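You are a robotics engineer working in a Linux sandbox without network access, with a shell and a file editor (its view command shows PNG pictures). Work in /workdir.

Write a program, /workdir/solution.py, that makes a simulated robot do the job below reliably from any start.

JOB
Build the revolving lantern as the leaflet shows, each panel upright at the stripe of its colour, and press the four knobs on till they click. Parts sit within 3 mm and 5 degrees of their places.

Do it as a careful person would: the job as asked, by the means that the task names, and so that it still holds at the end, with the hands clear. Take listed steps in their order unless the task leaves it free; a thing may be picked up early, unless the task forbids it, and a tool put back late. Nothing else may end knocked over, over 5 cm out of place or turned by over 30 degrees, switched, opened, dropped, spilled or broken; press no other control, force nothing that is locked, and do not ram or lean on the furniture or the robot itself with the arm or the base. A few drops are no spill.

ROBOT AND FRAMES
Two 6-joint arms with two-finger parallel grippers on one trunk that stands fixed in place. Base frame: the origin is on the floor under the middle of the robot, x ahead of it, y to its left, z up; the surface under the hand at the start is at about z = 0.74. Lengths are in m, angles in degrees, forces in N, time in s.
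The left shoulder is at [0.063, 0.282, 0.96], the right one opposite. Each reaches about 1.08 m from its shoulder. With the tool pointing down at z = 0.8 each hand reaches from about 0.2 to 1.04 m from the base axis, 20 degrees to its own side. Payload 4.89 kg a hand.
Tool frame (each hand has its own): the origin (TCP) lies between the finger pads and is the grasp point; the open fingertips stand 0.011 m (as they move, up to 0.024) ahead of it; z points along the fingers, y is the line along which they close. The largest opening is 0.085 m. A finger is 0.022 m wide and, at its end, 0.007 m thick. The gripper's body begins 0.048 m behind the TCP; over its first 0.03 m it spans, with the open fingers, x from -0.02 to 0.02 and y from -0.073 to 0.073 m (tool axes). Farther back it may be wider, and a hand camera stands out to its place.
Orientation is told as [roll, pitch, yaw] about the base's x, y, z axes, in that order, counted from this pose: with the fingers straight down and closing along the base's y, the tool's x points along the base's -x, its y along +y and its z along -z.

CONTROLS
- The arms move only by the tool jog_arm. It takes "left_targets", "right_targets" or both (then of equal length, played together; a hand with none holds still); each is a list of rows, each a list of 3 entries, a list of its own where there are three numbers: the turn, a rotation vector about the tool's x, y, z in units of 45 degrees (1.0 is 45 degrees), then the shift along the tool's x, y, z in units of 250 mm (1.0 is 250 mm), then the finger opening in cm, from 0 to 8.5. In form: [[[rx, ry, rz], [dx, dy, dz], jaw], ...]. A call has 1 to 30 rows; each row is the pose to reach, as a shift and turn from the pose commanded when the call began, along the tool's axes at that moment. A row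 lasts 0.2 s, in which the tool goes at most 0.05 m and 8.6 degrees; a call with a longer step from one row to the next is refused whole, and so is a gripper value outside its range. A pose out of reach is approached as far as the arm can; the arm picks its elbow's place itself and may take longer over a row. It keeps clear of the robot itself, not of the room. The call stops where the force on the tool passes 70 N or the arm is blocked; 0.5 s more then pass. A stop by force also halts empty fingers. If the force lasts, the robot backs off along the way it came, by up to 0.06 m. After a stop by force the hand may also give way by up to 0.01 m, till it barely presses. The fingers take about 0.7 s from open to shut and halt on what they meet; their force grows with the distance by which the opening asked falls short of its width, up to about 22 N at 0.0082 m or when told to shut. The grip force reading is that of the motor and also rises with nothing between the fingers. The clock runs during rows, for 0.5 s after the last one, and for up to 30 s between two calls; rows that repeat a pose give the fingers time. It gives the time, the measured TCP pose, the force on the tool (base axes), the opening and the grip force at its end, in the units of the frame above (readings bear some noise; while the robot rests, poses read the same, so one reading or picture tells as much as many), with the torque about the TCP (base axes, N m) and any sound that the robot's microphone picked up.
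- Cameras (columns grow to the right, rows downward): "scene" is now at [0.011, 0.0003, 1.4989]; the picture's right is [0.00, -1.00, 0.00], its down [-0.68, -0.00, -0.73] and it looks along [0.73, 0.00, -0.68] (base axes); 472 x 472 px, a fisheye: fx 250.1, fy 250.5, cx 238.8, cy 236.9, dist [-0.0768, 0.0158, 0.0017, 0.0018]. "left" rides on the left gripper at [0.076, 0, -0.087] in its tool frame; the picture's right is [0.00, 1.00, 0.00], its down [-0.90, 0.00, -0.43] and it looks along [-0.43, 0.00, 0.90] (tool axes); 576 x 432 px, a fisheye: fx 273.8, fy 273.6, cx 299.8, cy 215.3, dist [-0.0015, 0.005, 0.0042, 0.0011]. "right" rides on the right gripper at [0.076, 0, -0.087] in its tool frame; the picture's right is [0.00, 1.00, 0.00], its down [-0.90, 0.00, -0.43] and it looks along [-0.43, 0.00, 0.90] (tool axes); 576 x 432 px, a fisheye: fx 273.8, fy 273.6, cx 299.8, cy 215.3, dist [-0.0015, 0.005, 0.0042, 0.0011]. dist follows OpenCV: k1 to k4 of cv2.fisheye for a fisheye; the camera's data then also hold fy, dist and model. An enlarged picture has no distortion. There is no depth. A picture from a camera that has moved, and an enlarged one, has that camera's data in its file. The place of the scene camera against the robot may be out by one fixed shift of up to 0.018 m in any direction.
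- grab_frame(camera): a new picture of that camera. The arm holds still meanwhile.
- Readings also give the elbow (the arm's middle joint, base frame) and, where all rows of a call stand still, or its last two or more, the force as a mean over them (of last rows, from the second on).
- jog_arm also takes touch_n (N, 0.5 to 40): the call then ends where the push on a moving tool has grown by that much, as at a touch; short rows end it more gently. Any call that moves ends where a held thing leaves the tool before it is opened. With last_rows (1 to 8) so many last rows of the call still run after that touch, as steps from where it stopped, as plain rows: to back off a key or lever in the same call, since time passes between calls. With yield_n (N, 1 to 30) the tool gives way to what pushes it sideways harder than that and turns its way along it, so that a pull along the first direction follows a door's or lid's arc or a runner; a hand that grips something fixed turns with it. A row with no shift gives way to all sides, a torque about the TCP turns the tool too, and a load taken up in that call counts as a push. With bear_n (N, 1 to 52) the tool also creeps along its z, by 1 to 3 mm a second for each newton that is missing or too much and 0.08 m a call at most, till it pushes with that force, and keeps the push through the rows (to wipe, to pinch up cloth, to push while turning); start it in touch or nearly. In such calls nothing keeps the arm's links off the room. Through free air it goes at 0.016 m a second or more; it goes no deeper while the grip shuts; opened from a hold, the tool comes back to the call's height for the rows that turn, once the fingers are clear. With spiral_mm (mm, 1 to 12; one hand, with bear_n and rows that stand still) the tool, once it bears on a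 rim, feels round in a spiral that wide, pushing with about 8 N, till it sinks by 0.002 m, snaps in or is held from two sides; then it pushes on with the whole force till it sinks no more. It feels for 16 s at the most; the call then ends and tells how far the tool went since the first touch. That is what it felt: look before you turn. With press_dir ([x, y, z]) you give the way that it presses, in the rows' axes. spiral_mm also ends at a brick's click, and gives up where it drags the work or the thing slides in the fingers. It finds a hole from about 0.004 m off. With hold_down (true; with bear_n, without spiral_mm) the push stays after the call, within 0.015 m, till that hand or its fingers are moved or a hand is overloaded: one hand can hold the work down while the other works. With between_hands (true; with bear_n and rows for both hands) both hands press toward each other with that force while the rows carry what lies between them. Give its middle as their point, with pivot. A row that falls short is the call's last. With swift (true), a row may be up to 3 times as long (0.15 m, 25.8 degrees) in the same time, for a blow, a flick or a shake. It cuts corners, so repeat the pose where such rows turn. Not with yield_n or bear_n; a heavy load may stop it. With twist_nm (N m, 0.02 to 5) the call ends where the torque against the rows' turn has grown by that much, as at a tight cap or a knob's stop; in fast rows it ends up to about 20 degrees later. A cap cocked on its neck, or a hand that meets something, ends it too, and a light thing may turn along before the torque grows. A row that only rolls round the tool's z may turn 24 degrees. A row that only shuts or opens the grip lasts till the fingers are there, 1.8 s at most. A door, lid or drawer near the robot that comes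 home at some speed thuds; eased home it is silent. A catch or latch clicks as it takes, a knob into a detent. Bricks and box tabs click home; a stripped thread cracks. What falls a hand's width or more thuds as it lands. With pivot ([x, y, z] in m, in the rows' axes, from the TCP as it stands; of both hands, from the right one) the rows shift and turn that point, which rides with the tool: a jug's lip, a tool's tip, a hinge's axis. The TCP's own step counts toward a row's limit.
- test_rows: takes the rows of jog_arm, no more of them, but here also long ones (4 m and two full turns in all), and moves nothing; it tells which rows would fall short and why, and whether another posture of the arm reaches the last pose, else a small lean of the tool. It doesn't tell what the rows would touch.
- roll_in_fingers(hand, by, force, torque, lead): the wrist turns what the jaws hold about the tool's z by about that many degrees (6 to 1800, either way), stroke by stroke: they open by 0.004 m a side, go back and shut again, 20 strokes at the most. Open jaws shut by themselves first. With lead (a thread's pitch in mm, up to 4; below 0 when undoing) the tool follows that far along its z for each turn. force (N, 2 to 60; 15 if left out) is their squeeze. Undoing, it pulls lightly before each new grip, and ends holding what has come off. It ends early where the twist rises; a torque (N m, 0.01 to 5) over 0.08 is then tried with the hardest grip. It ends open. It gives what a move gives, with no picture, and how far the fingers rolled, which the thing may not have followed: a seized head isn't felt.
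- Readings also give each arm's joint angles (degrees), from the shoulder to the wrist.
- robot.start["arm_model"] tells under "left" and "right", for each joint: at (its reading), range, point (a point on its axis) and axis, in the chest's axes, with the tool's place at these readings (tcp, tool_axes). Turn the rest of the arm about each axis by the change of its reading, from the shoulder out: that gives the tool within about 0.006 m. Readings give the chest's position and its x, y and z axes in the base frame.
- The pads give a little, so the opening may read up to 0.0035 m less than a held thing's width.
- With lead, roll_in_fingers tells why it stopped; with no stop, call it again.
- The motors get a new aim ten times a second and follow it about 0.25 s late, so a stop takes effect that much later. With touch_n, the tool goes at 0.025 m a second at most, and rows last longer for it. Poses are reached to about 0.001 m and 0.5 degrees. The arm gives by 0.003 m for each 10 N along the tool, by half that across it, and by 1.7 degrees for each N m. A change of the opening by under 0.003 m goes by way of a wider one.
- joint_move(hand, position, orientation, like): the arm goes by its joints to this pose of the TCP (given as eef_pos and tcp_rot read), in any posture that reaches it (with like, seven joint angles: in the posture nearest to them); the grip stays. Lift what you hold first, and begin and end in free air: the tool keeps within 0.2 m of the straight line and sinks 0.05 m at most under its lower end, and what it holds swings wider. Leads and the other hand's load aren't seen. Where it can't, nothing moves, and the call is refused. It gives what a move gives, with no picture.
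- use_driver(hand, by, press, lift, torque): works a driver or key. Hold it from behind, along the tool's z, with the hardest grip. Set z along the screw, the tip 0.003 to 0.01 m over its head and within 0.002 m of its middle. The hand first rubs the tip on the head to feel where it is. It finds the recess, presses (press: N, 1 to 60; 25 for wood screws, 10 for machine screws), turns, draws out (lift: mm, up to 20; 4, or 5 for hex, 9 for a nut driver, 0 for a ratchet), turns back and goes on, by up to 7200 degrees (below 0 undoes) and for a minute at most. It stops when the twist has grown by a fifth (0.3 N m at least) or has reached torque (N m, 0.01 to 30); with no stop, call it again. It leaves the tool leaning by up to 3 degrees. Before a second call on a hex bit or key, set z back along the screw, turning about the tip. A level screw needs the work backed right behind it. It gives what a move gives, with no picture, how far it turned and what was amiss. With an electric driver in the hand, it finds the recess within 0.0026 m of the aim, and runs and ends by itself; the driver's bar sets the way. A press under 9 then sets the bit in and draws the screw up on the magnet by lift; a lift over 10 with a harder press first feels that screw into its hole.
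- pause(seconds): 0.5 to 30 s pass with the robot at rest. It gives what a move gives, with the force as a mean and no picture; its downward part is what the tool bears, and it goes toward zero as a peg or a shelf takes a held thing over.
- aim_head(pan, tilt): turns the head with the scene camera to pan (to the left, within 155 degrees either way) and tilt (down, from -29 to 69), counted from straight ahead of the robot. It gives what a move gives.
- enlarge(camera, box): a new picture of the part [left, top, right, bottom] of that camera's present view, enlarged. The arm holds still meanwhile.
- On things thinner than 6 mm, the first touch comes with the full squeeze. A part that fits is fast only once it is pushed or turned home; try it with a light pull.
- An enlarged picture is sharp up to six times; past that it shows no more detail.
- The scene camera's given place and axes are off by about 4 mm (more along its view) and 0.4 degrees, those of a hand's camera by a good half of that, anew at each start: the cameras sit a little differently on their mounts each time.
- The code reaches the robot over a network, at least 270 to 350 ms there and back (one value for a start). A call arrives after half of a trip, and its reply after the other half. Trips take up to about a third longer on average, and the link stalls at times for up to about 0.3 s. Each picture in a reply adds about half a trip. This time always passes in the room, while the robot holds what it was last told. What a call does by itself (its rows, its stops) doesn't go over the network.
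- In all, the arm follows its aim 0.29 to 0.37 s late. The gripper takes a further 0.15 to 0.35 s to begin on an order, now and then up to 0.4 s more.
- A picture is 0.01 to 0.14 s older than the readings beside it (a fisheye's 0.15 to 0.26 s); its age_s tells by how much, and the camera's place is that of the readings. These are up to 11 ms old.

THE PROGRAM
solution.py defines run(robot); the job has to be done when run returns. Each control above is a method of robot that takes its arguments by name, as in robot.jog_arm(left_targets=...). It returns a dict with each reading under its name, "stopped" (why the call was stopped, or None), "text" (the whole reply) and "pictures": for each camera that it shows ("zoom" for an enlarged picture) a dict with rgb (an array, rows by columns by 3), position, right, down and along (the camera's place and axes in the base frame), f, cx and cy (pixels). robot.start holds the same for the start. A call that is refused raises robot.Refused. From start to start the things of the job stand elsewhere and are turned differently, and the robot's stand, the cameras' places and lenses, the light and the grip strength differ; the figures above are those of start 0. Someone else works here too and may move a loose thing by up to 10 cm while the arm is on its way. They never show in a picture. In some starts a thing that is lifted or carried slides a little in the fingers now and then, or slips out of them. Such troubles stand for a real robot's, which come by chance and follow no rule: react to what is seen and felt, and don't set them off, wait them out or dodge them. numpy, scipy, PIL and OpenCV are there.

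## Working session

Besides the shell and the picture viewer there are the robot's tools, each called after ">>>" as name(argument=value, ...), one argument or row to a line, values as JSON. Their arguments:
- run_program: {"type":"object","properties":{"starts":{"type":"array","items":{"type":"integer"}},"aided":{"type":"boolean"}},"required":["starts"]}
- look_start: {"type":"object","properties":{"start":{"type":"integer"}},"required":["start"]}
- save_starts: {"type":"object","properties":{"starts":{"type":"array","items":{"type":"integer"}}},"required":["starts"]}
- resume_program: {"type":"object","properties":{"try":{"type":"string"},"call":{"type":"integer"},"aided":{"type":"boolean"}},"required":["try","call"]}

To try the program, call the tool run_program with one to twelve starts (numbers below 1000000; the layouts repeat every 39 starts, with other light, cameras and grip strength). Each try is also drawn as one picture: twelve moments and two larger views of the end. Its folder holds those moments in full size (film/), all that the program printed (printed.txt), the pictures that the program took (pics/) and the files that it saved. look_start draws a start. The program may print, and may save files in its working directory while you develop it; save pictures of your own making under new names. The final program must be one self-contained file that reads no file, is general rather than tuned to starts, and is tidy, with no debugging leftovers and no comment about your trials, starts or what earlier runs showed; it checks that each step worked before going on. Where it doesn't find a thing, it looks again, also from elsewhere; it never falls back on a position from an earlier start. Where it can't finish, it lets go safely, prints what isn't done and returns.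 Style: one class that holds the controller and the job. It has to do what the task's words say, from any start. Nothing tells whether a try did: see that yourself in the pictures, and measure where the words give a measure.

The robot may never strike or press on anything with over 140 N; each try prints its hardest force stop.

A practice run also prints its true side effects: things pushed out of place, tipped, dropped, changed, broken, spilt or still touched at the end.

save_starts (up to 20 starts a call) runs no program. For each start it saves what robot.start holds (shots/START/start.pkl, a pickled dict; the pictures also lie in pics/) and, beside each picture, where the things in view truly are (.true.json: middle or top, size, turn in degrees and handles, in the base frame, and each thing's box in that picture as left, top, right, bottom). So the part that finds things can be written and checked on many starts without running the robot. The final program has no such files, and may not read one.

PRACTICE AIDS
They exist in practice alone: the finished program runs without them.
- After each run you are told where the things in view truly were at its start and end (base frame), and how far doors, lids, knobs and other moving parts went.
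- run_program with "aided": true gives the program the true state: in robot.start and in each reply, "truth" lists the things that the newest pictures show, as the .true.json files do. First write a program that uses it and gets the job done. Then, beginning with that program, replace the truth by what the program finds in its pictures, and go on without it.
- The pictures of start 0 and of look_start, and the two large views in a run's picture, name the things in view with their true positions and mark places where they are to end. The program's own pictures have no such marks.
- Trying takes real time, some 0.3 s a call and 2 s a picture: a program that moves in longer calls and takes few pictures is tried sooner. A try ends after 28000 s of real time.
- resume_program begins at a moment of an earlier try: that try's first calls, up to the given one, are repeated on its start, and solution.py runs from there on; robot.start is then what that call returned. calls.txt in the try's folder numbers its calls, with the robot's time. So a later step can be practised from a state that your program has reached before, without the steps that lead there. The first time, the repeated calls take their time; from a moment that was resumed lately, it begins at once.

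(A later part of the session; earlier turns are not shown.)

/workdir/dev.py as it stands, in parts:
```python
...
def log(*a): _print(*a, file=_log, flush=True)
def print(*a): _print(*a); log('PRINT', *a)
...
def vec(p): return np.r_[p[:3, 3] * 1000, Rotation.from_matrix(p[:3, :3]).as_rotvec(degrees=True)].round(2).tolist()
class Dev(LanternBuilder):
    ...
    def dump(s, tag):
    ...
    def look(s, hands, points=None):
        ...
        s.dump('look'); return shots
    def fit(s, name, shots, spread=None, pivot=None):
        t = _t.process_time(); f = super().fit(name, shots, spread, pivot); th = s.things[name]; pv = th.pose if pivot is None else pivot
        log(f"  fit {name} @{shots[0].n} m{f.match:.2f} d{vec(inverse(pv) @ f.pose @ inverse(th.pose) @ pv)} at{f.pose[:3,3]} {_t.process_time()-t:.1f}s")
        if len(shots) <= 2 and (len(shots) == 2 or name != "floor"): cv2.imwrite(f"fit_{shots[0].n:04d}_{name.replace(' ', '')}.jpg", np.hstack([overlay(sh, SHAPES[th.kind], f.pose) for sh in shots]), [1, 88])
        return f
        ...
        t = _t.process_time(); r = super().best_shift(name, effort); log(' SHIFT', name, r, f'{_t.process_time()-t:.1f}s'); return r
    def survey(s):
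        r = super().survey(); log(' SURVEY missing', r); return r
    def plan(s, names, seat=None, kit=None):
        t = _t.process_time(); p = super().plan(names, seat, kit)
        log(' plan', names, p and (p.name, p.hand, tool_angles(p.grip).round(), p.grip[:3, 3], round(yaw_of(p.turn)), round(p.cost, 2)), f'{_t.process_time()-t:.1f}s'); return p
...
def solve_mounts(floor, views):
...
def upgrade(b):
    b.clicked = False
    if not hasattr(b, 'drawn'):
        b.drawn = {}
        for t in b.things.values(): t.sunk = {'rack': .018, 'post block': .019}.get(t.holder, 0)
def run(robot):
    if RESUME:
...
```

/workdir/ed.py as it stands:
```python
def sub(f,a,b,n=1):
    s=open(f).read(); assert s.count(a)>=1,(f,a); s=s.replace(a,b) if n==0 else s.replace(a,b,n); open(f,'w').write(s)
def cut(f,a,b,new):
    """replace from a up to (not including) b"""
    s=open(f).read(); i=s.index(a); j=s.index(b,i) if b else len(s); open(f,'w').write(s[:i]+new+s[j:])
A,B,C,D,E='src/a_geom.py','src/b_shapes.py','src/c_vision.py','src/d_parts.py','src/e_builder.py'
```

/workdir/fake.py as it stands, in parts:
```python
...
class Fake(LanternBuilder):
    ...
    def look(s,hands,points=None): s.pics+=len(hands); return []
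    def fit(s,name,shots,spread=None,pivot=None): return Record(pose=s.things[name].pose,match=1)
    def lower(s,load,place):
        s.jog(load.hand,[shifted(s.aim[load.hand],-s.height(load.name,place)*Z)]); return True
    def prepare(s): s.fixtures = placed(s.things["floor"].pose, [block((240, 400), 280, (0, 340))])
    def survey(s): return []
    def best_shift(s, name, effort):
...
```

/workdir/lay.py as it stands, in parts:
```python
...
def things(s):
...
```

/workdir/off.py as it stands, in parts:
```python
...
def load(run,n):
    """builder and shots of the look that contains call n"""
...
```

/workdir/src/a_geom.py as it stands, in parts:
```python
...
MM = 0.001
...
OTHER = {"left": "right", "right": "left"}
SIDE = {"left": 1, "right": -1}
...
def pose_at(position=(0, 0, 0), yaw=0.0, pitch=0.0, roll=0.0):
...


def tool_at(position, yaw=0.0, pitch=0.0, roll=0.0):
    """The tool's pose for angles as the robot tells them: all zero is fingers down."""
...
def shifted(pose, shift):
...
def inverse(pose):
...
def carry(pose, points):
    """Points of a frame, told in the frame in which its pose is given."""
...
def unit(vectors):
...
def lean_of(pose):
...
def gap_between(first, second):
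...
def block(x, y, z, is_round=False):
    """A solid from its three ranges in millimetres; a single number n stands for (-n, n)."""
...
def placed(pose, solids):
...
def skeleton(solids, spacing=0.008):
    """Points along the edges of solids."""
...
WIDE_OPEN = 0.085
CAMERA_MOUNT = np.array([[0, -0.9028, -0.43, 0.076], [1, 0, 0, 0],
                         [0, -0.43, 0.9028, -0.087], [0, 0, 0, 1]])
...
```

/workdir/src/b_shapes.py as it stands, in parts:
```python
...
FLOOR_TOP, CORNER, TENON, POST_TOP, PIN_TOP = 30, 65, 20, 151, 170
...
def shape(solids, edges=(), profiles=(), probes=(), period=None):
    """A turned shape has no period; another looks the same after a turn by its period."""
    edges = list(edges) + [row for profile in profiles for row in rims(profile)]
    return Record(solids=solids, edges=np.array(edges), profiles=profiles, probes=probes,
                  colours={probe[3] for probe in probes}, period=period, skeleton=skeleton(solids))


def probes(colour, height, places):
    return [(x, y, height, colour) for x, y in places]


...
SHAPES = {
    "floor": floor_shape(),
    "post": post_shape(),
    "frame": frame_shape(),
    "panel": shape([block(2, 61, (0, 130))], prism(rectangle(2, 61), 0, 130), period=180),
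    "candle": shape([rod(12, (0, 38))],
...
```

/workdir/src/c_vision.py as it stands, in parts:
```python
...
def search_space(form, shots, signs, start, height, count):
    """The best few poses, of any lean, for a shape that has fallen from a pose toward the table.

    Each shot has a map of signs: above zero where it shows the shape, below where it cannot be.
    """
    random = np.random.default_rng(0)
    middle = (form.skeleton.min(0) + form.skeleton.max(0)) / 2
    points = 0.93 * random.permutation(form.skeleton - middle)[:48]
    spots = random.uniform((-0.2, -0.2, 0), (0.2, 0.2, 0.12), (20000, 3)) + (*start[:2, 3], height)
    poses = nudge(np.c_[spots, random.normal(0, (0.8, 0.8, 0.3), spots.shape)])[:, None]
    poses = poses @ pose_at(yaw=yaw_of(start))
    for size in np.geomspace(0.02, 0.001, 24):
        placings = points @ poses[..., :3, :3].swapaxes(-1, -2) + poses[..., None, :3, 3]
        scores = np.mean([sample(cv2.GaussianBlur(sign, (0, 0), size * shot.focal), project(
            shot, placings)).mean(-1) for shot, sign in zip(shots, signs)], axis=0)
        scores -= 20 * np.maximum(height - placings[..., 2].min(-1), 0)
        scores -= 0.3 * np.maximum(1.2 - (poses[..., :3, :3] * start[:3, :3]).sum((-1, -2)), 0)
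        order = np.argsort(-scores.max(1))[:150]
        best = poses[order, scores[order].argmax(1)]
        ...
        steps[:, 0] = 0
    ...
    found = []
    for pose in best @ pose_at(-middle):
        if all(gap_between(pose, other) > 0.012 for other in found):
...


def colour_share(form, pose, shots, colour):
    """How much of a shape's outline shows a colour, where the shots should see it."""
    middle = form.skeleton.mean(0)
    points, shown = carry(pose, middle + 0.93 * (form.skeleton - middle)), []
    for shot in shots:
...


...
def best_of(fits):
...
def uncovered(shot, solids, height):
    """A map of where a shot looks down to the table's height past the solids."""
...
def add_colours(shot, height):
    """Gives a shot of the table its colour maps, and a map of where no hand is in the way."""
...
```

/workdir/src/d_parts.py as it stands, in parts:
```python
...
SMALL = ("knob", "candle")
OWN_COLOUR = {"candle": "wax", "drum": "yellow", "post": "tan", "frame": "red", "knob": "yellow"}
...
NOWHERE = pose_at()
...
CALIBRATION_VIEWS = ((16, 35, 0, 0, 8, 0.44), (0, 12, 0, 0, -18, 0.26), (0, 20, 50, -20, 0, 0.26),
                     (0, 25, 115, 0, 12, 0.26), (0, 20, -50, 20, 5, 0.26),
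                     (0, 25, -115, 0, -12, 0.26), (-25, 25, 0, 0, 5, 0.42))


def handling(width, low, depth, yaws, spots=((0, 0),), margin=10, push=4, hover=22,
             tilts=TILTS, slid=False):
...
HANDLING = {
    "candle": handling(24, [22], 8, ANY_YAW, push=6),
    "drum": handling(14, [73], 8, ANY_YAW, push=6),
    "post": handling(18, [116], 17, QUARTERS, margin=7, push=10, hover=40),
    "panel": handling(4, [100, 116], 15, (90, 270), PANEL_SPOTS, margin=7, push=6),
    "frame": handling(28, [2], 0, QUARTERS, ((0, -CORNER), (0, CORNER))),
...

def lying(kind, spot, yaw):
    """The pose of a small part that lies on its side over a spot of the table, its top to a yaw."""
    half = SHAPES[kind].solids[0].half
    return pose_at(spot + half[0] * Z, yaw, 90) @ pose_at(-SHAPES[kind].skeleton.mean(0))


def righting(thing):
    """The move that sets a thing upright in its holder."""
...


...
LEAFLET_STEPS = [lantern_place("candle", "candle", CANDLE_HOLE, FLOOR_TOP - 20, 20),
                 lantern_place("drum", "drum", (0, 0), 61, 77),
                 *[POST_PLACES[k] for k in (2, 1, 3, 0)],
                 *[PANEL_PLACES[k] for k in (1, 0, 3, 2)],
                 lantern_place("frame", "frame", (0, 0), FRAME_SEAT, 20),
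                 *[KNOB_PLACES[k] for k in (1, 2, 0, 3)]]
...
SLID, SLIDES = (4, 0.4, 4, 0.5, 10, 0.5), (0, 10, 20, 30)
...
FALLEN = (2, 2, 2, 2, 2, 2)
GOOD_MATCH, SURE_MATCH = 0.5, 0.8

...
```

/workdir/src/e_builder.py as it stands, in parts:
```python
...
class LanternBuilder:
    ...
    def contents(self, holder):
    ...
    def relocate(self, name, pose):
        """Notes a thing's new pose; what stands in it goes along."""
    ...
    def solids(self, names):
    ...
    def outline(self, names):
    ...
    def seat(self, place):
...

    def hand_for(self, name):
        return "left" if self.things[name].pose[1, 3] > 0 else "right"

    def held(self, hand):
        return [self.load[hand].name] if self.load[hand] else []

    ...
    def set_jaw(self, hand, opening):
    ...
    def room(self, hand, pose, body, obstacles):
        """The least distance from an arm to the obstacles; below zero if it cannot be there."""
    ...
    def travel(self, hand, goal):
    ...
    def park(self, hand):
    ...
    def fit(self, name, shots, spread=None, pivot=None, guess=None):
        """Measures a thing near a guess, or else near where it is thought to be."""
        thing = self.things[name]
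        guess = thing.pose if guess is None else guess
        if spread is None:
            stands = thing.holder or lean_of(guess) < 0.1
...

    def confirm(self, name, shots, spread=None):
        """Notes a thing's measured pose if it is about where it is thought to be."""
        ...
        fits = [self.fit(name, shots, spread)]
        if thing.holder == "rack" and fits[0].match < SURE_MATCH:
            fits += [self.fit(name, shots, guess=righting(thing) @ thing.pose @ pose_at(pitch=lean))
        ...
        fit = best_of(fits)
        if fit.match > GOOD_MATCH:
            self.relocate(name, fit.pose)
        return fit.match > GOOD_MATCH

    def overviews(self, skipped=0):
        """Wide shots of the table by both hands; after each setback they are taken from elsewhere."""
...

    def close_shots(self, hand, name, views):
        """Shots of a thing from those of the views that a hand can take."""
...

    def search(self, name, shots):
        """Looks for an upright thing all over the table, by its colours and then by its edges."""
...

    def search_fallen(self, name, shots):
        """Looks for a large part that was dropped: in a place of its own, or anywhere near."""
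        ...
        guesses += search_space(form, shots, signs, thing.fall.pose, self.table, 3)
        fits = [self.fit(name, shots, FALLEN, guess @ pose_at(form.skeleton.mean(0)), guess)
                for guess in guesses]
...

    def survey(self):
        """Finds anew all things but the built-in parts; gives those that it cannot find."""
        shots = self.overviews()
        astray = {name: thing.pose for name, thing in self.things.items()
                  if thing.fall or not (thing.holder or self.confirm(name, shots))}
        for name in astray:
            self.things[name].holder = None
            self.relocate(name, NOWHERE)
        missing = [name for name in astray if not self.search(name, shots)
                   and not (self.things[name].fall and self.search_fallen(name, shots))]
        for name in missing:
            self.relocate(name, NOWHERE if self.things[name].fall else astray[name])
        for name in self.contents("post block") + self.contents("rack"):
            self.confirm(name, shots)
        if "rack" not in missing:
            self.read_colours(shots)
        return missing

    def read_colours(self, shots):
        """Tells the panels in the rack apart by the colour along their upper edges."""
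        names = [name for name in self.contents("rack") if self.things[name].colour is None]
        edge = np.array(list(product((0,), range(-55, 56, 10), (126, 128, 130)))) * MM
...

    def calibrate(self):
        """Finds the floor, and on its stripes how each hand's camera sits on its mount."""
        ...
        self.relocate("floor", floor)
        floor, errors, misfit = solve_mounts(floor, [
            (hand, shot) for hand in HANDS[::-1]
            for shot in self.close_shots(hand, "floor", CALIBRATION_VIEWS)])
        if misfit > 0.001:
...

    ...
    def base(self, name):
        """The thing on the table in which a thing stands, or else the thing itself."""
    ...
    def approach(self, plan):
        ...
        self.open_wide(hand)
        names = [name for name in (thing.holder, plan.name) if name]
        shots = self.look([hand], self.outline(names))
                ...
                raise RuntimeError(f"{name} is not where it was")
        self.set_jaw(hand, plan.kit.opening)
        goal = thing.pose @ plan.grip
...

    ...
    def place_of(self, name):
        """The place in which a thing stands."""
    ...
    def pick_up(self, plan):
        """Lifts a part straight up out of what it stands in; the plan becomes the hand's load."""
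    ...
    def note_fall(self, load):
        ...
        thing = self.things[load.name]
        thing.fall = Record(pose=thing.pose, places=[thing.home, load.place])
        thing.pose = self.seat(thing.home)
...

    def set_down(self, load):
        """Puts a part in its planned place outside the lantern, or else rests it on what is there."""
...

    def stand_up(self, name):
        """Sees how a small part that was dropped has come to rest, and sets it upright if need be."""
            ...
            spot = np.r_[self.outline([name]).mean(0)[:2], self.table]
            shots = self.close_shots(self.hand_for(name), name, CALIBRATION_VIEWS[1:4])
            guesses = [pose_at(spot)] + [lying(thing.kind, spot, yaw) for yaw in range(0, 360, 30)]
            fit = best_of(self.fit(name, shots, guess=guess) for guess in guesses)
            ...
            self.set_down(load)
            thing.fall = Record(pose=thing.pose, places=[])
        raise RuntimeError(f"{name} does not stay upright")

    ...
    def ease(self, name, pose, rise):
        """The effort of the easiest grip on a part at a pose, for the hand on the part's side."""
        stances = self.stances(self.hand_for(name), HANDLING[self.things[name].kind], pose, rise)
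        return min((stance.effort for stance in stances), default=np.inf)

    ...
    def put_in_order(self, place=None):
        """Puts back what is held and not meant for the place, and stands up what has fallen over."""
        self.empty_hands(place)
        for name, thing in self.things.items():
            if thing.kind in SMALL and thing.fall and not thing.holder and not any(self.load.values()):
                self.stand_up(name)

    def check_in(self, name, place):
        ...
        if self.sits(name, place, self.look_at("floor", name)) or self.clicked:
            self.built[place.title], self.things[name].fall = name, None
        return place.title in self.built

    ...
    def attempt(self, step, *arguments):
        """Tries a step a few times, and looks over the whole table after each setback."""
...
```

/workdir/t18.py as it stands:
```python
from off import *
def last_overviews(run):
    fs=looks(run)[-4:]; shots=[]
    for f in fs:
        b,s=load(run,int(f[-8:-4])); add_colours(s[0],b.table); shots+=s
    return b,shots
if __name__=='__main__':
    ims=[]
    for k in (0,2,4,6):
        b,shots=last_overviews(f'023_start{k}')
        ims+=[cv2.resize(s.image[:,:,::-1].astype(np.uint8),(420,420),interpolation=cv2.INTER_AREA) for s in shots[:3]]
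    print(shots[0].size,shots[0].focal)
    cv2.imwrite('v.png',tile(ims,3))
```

```bash
cd /workdir && python - <<'EOF'
from ed import *
cut(B,"    return Record(solids=solids, edges","def probes(",'''    points = skeleton(solids)
    return Record(solids=solids, edges=np.array(edges), profiles=profiles, probes=probes,
                  colours={probe[3] for probe in probes}, period=period, skeleton=points,
                  middle=points.mean(0) * Z)


''')
sub(C,"    middle = (form.skeleton.min(0) + form.skeleton.max(0)) / 2\n    points = 0.93 * random.permutation(form.skeleton - middle)[:48]","    points = 0.93 * random.permutation(form.skeleton - form.middle)[:48]")
sub(C,"best @ pose_at(-middle)","best @ pose_at(-form.middle)")
sub(C,"    middle = form.skeleton.mean(0)\n    points, shown = carry(pose, middle + 0.93 * (form.skeleton - middle)), []","    points, shown = carry(pose, form.middle + 0.93 * (form.skeleton - form.middle)), []")
cut(D,"    half = SHAPES[kind].solids[0].half","def righting",'''    form = SHAPES[kind]
    return pose_at(spot + form.solids[0].half[0] * Z, yaw, 90) @ pose_at(-form.middle)


''')
sub(E,"guess @ pose_at(form.skeleton.mean(0))","guess @ pose_at(form.middle)")
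cut(E,"        names = [name for name in (thing.holder, plan.name) if name]","        self.set_jaw(hand, plan.kit.opening)",'''        shots = self.look([hand], self.outline([self.base(plan.name), plan.name]))
        if thing.holder and not self.confirm(thing.holder, shots):
            raise RuntimeError(f"the {thing.holder} is not where it was")
        if not self.confirm(plan.name, shots):
            if thing.kind in HANDLING and not thing.fall:
                thing.fall = Record(pose=thing.pose, places=[self.place_of(plan.name)])
            raise RuntimeError(f"{plan.name} is not where it was")
''')
sub(E,"self.built[place.title], self.things[name].fall = name, None","self.built[place.title], self.things[name].fall, self.clicked = name, None, False")
sub('dev.py',"def fit(s, name, shots, spread=None, pivot=None):\n        t = _t.process_time(); f = super().fit(name, shots, spread, pivot)","def fit(s, name, shots, spread=None, pivot=None, guess=None):\n        t = _t.process_time(); f = super().fit(name, shots, spread, pivot, guess)\n        if not shots or guess is not None and spread is SLID and f.match < 2: return f\n        pass")
sub('dev.py',"        if len(shots) <= 2 and","        if len(shots) <= 2 and guess is None and")
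sub('dev.py',"    def plan(s,","""    def search_fallen(s, name, shots):
        r = super().search_fallen(name, shots); t = s.things[name]; log(' FALLEN', name, r, t.holder, vec(t.pose)); return r
    def stand_up(s, name):
        s.dump('state'); log(f'== STANDUP {name} call {s.robot.n} t{s.robot.time}'); return super().stand_up(name)
    def measure(s, load, place):
        before = load.in_hand; r = super().measure(load, place); log('  inhand', vec(load.in_hand @ inverse(before))); return r
    def plan(s,""")
sub('dev.py',"    b.clicked = False\n","    b.clicked = False\n    b.__dict__.setdefault('setbacks', 0)\n    b.__dict__.setdefault('work_area', placed(b.things['floor'].pose @ pose_at(-b.drawn.get('floor', np.zeros(3))), [block((-180, 100), 560, 10)]))\n    for t in b.things.values(): t.__dict__.setdefault('fall', None); t.__dict__.setdefault('home', None)\n")
sub('fake.py',"def fit(s,name,shots,spread=None,pivot=None)","def fit(s,name,shots,spread=None,pivot=None,guess=None)")
sub('fake.py',"    def prepare(s): s.fixtures = placed(s.things[\"floor\"].pose, [block((240, 400), 280, (0, 340))])\n","    def calibrate(s): pass\n")
EOF
cat > t19.py <<'EOF'
from t18 import *
for run in sys.argv[1:]:
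    b,shots=last_overviews(run)
    for t in b.things.values(): t.__dict__.setdefault('fall',None)
    for name in b.contents('rack')+b.contents('post block')[:1]:
        t=b.things[name]; t0=time.time(); keep=(t.pose,t.holder,t.sunk); home=b.place_of(name)
        t.fall=Record(pose=shifted(b.seat(home),.04*Z),places=[home]); t.holder=None; t.pose=NOWHERE
        allf=[]; _f=b.fit
        b.fit=lambda *a,**k: (allf.append(_f(*a,**k)),setattr(allf[-1],'m',allf[-1].match))[0] or allf[-1]
        ok=b.search_fallen(name,shots); del b.fit
        print(run[-7:],t.colour,ok,t.holder,carry(t.pose,(0,0,.065)).round(3),f'l{lean_of(t.pose):.0f} |',' '.join(f"{f.m:.2f}/{f.match:.2f}" for f in allf),f'{time.time()-t0:.1f}s',flush=True)
        t.pose,t.holder,t.sunk=keep
EOF
(python t19.py 023_start{0,2,4,6} > f1.txt &  python t19.py 024_start{2,14,16,17} > f2.txt; wait); cat f1.txt f2.txt; nproc
```

```text
_start0 yellow True None [0.751 0.173 0.822] l28 | 0.30/0.17 0.97/0.95 0.97/0.94 0.69/0.47 6.9s
_start0 blue False None [0.    0.    0.065] l0 | 0.78/0.08 0.43/0.11 0.52/0.13 0.35/0.10 7.1s
_start0 red True None [0.832 0.167 0.804] l22 | 0.79/0.55 0.91/0.65 0.82/0.53 0.85/0.62 7.1s
_start0 green True rack [0.86  0.166 0.812] l6 | 0.96/0.91 0.80/0.66 0.46/0.31 0.71/0.55 6.7s
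_start0 None True post block [ 0.758 -0.408  0.815] l0 | 0.80/0.64 0.71/0.22 0.46/0.22 0.47/0.32 7.4s
_start2 yellow True None [0.684 0.156 0.748] l82 | 0.36/0.00 0.94/0.88 0.41/0.31 0.33/0.23 7.3s
_start2 blue True None [0.838 0.106 0.822] l30 | 0.33/0.17 0.97/0.95 0.95/0.92 0.33/0.28 6.8s
_start2 red False None [0.    0.    0.065] l0 | 0.76/0.16 0.40/0.07 0.51/0.11 0.73/0.16 6.9s
_start2 green False None [0.    0.    0.065] l0 | 0.82/0.23 0.71/0.00 0.60/0.00 0.33/0.00 6.7s
_start2 None True post block [ 0.712 -0.396  0.817] l0 | 0.90/0.69 0.48/0.22 0.62/0.14 0.67/0.44 7.2s
_start4 yellow False None [0.    0.    0.065] l0 | 0.31/0.00 0.50/0.32 0.60/0.48 0.41/0.28 7.1s
_start4 blue False None [0.    0.    0.065] l0 | 0.79/0.35 0.87/0.45 0.73/0.32 0.87/0.41 7.2s
_start4 red False None [0.    0.    0.065] l0 | 0.25/0.00 0.71/0.33 0.64/0.17 0.63/0.25 7.3s
_start4 green True None [0.899 0.169 0.83 ] l55 | 0.11/0.02 0.74/0.67 0.98/0.93 0.88/0.80 7.4s
_start4 None True post block [ 0.78  -0.306  0.815] l0 | 0.78/0.63 0.54/0.45 0.33/0.25 0.29/0.20 8.3s
_start6 yellow False None [0.    0.    0.065] l0 | 0.97/0.01 0.50/0.27 0.52/0.31 0.48/0.27 7.0s
_start6 blue False None [0.    0.    0.065] l0 | 0.26/0.00 0.56/0.05 0.66/0.12 0.54/0.08 6.7s
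_start6 red True None [0.864 0.244 0.803] l45 | 0.16/0.00 0.91/0.85 0.95/0.88 0.89/0.77 7.6s
_start6 green True None [1.005 0.242 0.758] l76 | 0.40/0.14 0.94/0.71 0.86/0.68 0.48/0.23 6.8s
_start6 None True post block [ 0.766 -0.351  0.815] l0 | 0.86/0.68 0.35/0.17 0.34/0.10 0.36/0.17 8.0s
_start2 yellow True None [0.762 0.13  0.807] l6 | 0.90/0.74 0.93/0.76 0.93/0.68 0.94/0.65 7.6s
_start2 blue True rack [0.802 0.12  0.811] l7 | 0.95/0.69 0.86/0.58 0.84/0.56 0.92/0.61 7.0s
_start2 red True rack [0.844 0.114 0.811] l7 | 0.95/0.90 0.94/0.89 0.69/0.47 0.68/0.49 6.5s
_start2 green True rack [0.885 0.107 0.81 ] l6 | 0.94/0.66 0.50/0.27 0.49/0.29 0.52/0.31 6.2s
_start2 None True post block [ 0.712 -0.396  0.816] l0 | 0.92/0.73 0.61/0.23 0.64/0.41 0.42/0.18 7.3s
start14 yellow True rack [0.795 0.132 0.813] l4 | 0.94/0.85 0.95/0.86 0.70/0.35 0.71/0.44 6.7s
start14 blue False None [0.    0.    0.065] l0 | 0.92/0.49 0.70/0.36 0.70/0.32 0.68/0.36 6.6s
start14 red True rack [0.876 0.154 0.812] l3 | 0.94/0.89 0.63/0.37 0.60/0.38 0.87/0.73 6.7s
start14 green True rack [0.916 0.165 0.811] l3 | 0.97/0.83 0.37/0.19 0.76/0.53 0.39/0.25 6.7s
start14 None True post block [ 0.651 -0.365  0.817] l0 | 0.90/0.67 0.56/0.32 0.57/0.32 0.60/0.31 7.6s
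start16 yellow True rack [0.752 0.173 0.811] l4 | 0.95/0.78 0.93/0.77 0.92/0.72 0.81/0.50 7.0s
start16 blue True rack [0.801 0.184 0.811] l5 | 0.99/0.90 0.74/0.57 0.73/0.56 0.65/0.45 6.9s
start16 red True rack [0.833 0.192 0.811] l4 | 0.88/0.75 0.63/0.40 0.60/0.21 0.53/0.30 7.2s
start16 green True None [0.872 0.199 0.814] l7 | 0.93/0.61 0.82/0.49 0.68/0.41 0.72/0.40 7.9s
start16 None True post block [ 0.822 -0.364  0.815] l0 | 0.79/0.62 0.69/0.31 0.49/0.38 0.64/0.50 8.4s
start17 yellow True rack [0.786 0.236 0.814] l3 | 0.93/0.81 0.88/0.72 0.91/0.78 0.72/0.55 7.2s
start17 blue True rack [0.825 0.244 0.813] l7 | 0.92/0.50 0.66/0.28 0.70/0.34 0.68/0.26 6.8s
start17 red True rack [0.869 0.252 0.813] l3 | 0.87/0.84 0.51/0.32 0.55/0.41 0.53/0.31 7.9s
start17 green True rack [0.91  0.26  0.812] l3 | 0.98/0.79 0.51/0.28 0.36/0.23 0.35/0.23 7.1s
start17 None True post block [ 0.65  -0.327  0.817] l1 | 0.89/0.65 0.55/0.35 0.43/0.21 0.52/0.30 8.1s
2
```

```bash
cd /workdir && python - <<'EOF'
from ed import *
cut(E,"    def close_shots(","    def search(self",'''    def close_shots(self, hand, middle, views, points=None):
        """Shots of a spot from those of the views that a hand can take."""
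        bearing = np.degrees(np.arctan2(*(middle - self.shoulder[hand])[1::-1]))
        body, obstacles, side, shots = self.body(WIDE_OPEN), self.obstacles(), SIDE[hand], []
        self.park(OTHER[hand])
        for swing, lean, spin, right, down, least in views:
            axes = tool_at((0, 0, 0), bearing - side * swing, -lean) @ pose_at(yaw=side * spin)
            ray = unit(np.array([*np.tan(np.radians([side * right, down])), 1]))
            for length in np.arange(least, 0.5, 0.02):
                pose = shifted(axes, middle - carry(axes @ CAMERA_MOUNT, length * ray))
                if self.room(hand, pose, body, obstacles) > 0.015:
                    self.travel(hand, pose)
                    shots += self.look([hand], points)
                    break
        if len(shots) < 2:
            raise RuntimeError(f"the {hand} hand cannot get a close look")
        return shots

''')
cut(E,"    def search_fallen(","    def survey(","")
cut(E,"    def survey(","    def read_colours",'''    def survey(self):
        """Finds anew the things on the table and in its holders; gives those that it cannot."""
        shots = self.overviews()
        astray = {name: thing.pose for name, thing in self.things.items()
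                  if not thing.holder and (thing.fall or not self.confirm(name, shots))}
        for name in astray:
            self.relocate(name, NOWHERE)
        missing = [name for name in astray if not self.search(name, shots)]
        for name, pose in astray.items():
            thing = self.things[name]
            if name in missing and not thing.fall:
                self.relocate(name, pose)
            elif name not in missing and thing.kind not in SMALL:
                thing.fall = None
        for name in self.contents("post block") + self.contents("rack"):
            self.confirm(name, shots)
        if "rack" not in missing:
            self.read_colours(shots)
        return missing

''')
sub(E,'''for shot in self.close_shots(hand, "floor", CALIBRATION_VIEWS)])''','''for shot in self.close_shots(hand, middle, CALIBRATION_VIEWS, self.outline(["floor"]))])''')
sub(E,'''        floor, errors, misfit = solve_mounts(floor, [''','''        middle = carry(floor, FLOOR_TOP * MM * Z)
        floor, errors, misfit = solve_mounts(floor, [''')
sub(E,'''    def confirm(self, name, shots, spread=None):''','''    def confirm(self, name, shots, spread=None, least=GOOD_MATCH):''')
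sub(E,'''        if fit.match > GOOD_MATCH:
            self.relocate(name, fit.pose)
        return fit.match > GOOD_MATCH''','''        if fit.match > least:
            self.relocate(name, fit.pose)
        return fit.match > least''')
cut(E,"        if not self.confirm(plan.name, shots):\n            if thing.kind in HANDLING",'''            raise RuntimeError(f"{plan.name} is not where it was")''','''        if not self.confirm(plan.name, shots, least=SURE_MATCH if thing.fall else GOOD_MATCH):
            if thing.kind in HANDLING:
                thing.fall = thing.fall or Record(pose=thing.pose, place=self.place_of(plan.name))
                thing.holder, thing.sunk = None, 0
''')
sub(E,"places=[thing.home, load.place])","place=load.place)")
sub(E,"thing.fall = Record(pose=thing.pose, places=[])","thing.fall = Record(pose=thing.pose, place=load.place)")
sub(D,"GOOD_MATCH, SURE_MATCH = 0.5, 0.8","GOOD_MATCH, SURE_MATCH = 0.5, 0.75")
sub(E,'thing.holder == "rack" and fits[0].match < SURE_MATCH','thing.holder == "rack" and fits[0].match < 0.9')
sub(E,'''            shots = self.close_shots(self.hand_for(name), name, CALIBRATION_VIEWS[1:4])
''','''            shots = self.close_shots(hand_for(spot), spot, SEARCH_VIEWS[:3], self.outline([name]))
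''')
cut(E,"    def hand_for(","    def held(","")
sub(E,'''        stances = self.stances(self.hand_for(name), HANDLING[self.things[name].kind], pose, rise)
''','''        thing = self.things[name]
        stances = self.stances(hand_for(thing.pose[:3, 3]), HANDLING[thing.kind], pose, rise)
''')
sub(D,"def lying(",'''def hand_for(spot):
    return "left" if spot[1] > 0 else "right"


def lying(''')
sub(D,"(0, 25, -115, 0, -12, 0.26), (-25, 25, 0, 0, 5, 0.42))\n",'''(0, 25, -115, 0, -12, 0.26), (-25, 25, 0, 0, 5, 0.42))
SEARCH_VIEWS = ((0, 0, 0, 0, -10, 0.28), (40, 40, 0, 0, -10, 0.3), (-40, 40, 0, 0, -10, 0.3),
                (0, 55, 0, 0, -10, 0.3), (0, -10, 130, 0, -10, 0.3))
''')
sub(E,"    def stand_up(self, name):",'''    def search_fallen(self, name):
        """Finds how a large part that was dropped has come to rest, near where it fell."""
        thing = self.things[name]
        form, colour = SHAPES[thing.kind], thing.colour or OWN_COLOUR[thing.kind]
        spot = np.r_[thing.fall.pose[:2, 3], self.table + 0.06]
        shots, signs = self.close_shots(hand_for(spot), spot, SEARCH_VIEWS), []
        others = [other for other in self.things if other != name]
        alike = [other for other in others if colour in SHAPES[self.things[other].kind].colours]
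        for shot in shots:
            add_colours(shot, self.table)
            signs.append(shot.open * uncovered(shot, self.solids(alike), self.table) * np.maximum(
                shot.colours[colour] - 0.4, -0.4 * uncovered(shot, self.solids(others), self.table)))
        guesses = [self.seat(thing.home or thing.fall.place), self.seat(thing.fall.place)]
        guesses += search_space(form, shots, signs, thing.fall.pose, self.table, 3)
        fits = [self.fit(name, shots, FALLEN, guess @ pose_at(form.middle), guess) for guess in guesses]
        for fit in fits:
            fit.match *= colour_share(form, fit.pose, shots, colour) ** 0.5
        if best_of(fits).match < GOOD_MATCH:
            raise RuntimeError(f"{name} is not in sight")
        thing.pose, place, thing.fall = best_of(fits).pose, thing.fall.place, None
        if place.holder == "floor" and gap_between(thing.pose, self.seat(place)) < 0.008:
            thing.holder, thing.sunk = place.holder, place.entry

    def stand_up(self, name):''')
sub(E,'''            if thing.kind in SMALL and thing.fall and not thing.holder and not any(self.load.values()):
                self.stand_up(name)''','''            if thing.fall and not thing.holder and not any(self.load.values()):
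                (self.stand_up if thing.kind in SMALL else self.search_fallen)(name)''')
sub(E,"and stands up what has fallen over.","and sees to what has fallen.")
sub(C,"np.geomspace(0.02, 0.001, 24)","np.geomspace(0.04, 0.001, 28)")
sub(C,"(0, 0), size * shot.focal)","(0, 0), 2 * size * shot.focal)")
cut('dev.py',"    def search_fallen(","    def stand_up(","""    def search_fallen(s, name):
        s.dump('state'); log(f'== FALLEN {name} call {s.robot.n} t{s.robot.time}'); super().search_fallen(name); t = s.things[name]; log(' FOUND', name, t.holder, vec(t.pose))
""")
EOF
for r in 023_start2 023_start0 023_start4 023_start6 024_start16; do echo $r; grep -E "^== DROP (blue|green|yellow|red|frame)" runs/$r/log.txt | grep -E "panel|frame" | tr '\n' ';'; ls runs/$r/state_* | tail -1; done
cat > xf.py <<'EOF'
def experiment(b):
    name=[n for n,t in b.things.items() if t.colour==COLOUR][0]; t=b.things[name]; b.built={}
    t.home=b.place_of(name); t.fall=Record(pose=shifted(t.pose,.04*Z),place=[p for p in LEAFLET_STEPS if p.colour==COLOUR][0])
    def redo():
        b.put_in_order(); load=b.plan([name],t.home); b.pick_up(load); b.set_down(load)
    b.attempt(redo); log('END',b.fit(name,b.look([hand_for(t.pose[:3,3])],b.outline([name]))).match)
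EOF
```

```text
023_start2
== DROP blue panel call 226 t;== DROP green panel call 244 t;== DROP yellow panel call 252 t;== DROP red panel call 272 t;== DROP frame call 277 t;runs/023_start2/state_0356.pkl
023_start0
== DROP blue panel call 182 t;== DROP green panel call 200 t;== DROP yellow panel call 216 t;== DROP red panel call 232 t;== DROP frame call 240 t;runs/023_start0/state_0328.pkl
023_start4
== DROP blue panel call 184 t;== DROP green panel call 202 t;== DROP yellow panel call 218 t;== DROP red panel call 234 t;== DROP frame call 250 t;runs/023_start4/state_0330.pkl
023_start6
== DROP blue panel call 201 t;== DROP green panel call 219 t;== DROP yellow panel call 235 t;== DROP red panel call 251 t;== DROP frame call 267 t;runs/023_start6/state_0349.pkl
024_start16
== DROP blue panel call 110 t;== DROP green panel call 127 t;runs/024_start16/state_0141.pkl
```

```bash
cd /workdir && ls && wc -l src/* && cat mk.py && cat xall.py
```

```text
ba0.py
ba1.py
bak
c0.npy
c1.npz
ctx.sh
dev.py
ed.py
exp_survey.py
f1.txt
f2.txt
fake.py
floors.pkl
g1.py
g2.py
lay.py
lg.sh
lib0.py
marks.pkl
mk.py
mont.py
off.py
pics
runs
shots
shp.py
sm.py
solution.py
src
start0
t1.py
t10.py
t11.py
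t12.py
t13.py
t14.py
t15.py
t16.py
t17.py
t18.py
t19.py
t2.py
t20.py
t3.py
t4.py
t5.py
t6.py
t7.py
t8.py
t9.py
v.png
vis0.py
x1.py
x2.py
xall.py
xdrop.py
xf.py
  236 src/a_geom.py
  174 src/b_shapes.py
  315 src/c_vision.py
  126 src/d_parts.py
  861 src/e_builder.py
 1712 total
# usage: mk.py            -> final solution.py
#        mk.py exp.py [state.pkl] -> dev build
import sys,glob,base64,zlib
src=''.join(open(f).read() for f in sorted(glob.glob('src/*.py')))
if len(sys.argv)>1:
    r=None
    if len(sys.argv)>2: r=(int(sys.argv[2][-8:-4]),base64.b64encode(zlib.compress(open(sys.argv[2],'rb').read())).decode())
    src+=open('dev.py').read()+f'RESUME = {r!r}\n'+open(sys.argv[1]).read()
    if r: print('resume at call',r[0])
compile(src,'solution.py','exec'); open('solution.py','w').write(src); print(len(src.split('\n')),'lines')
def experiment(b): b.do_job()
```

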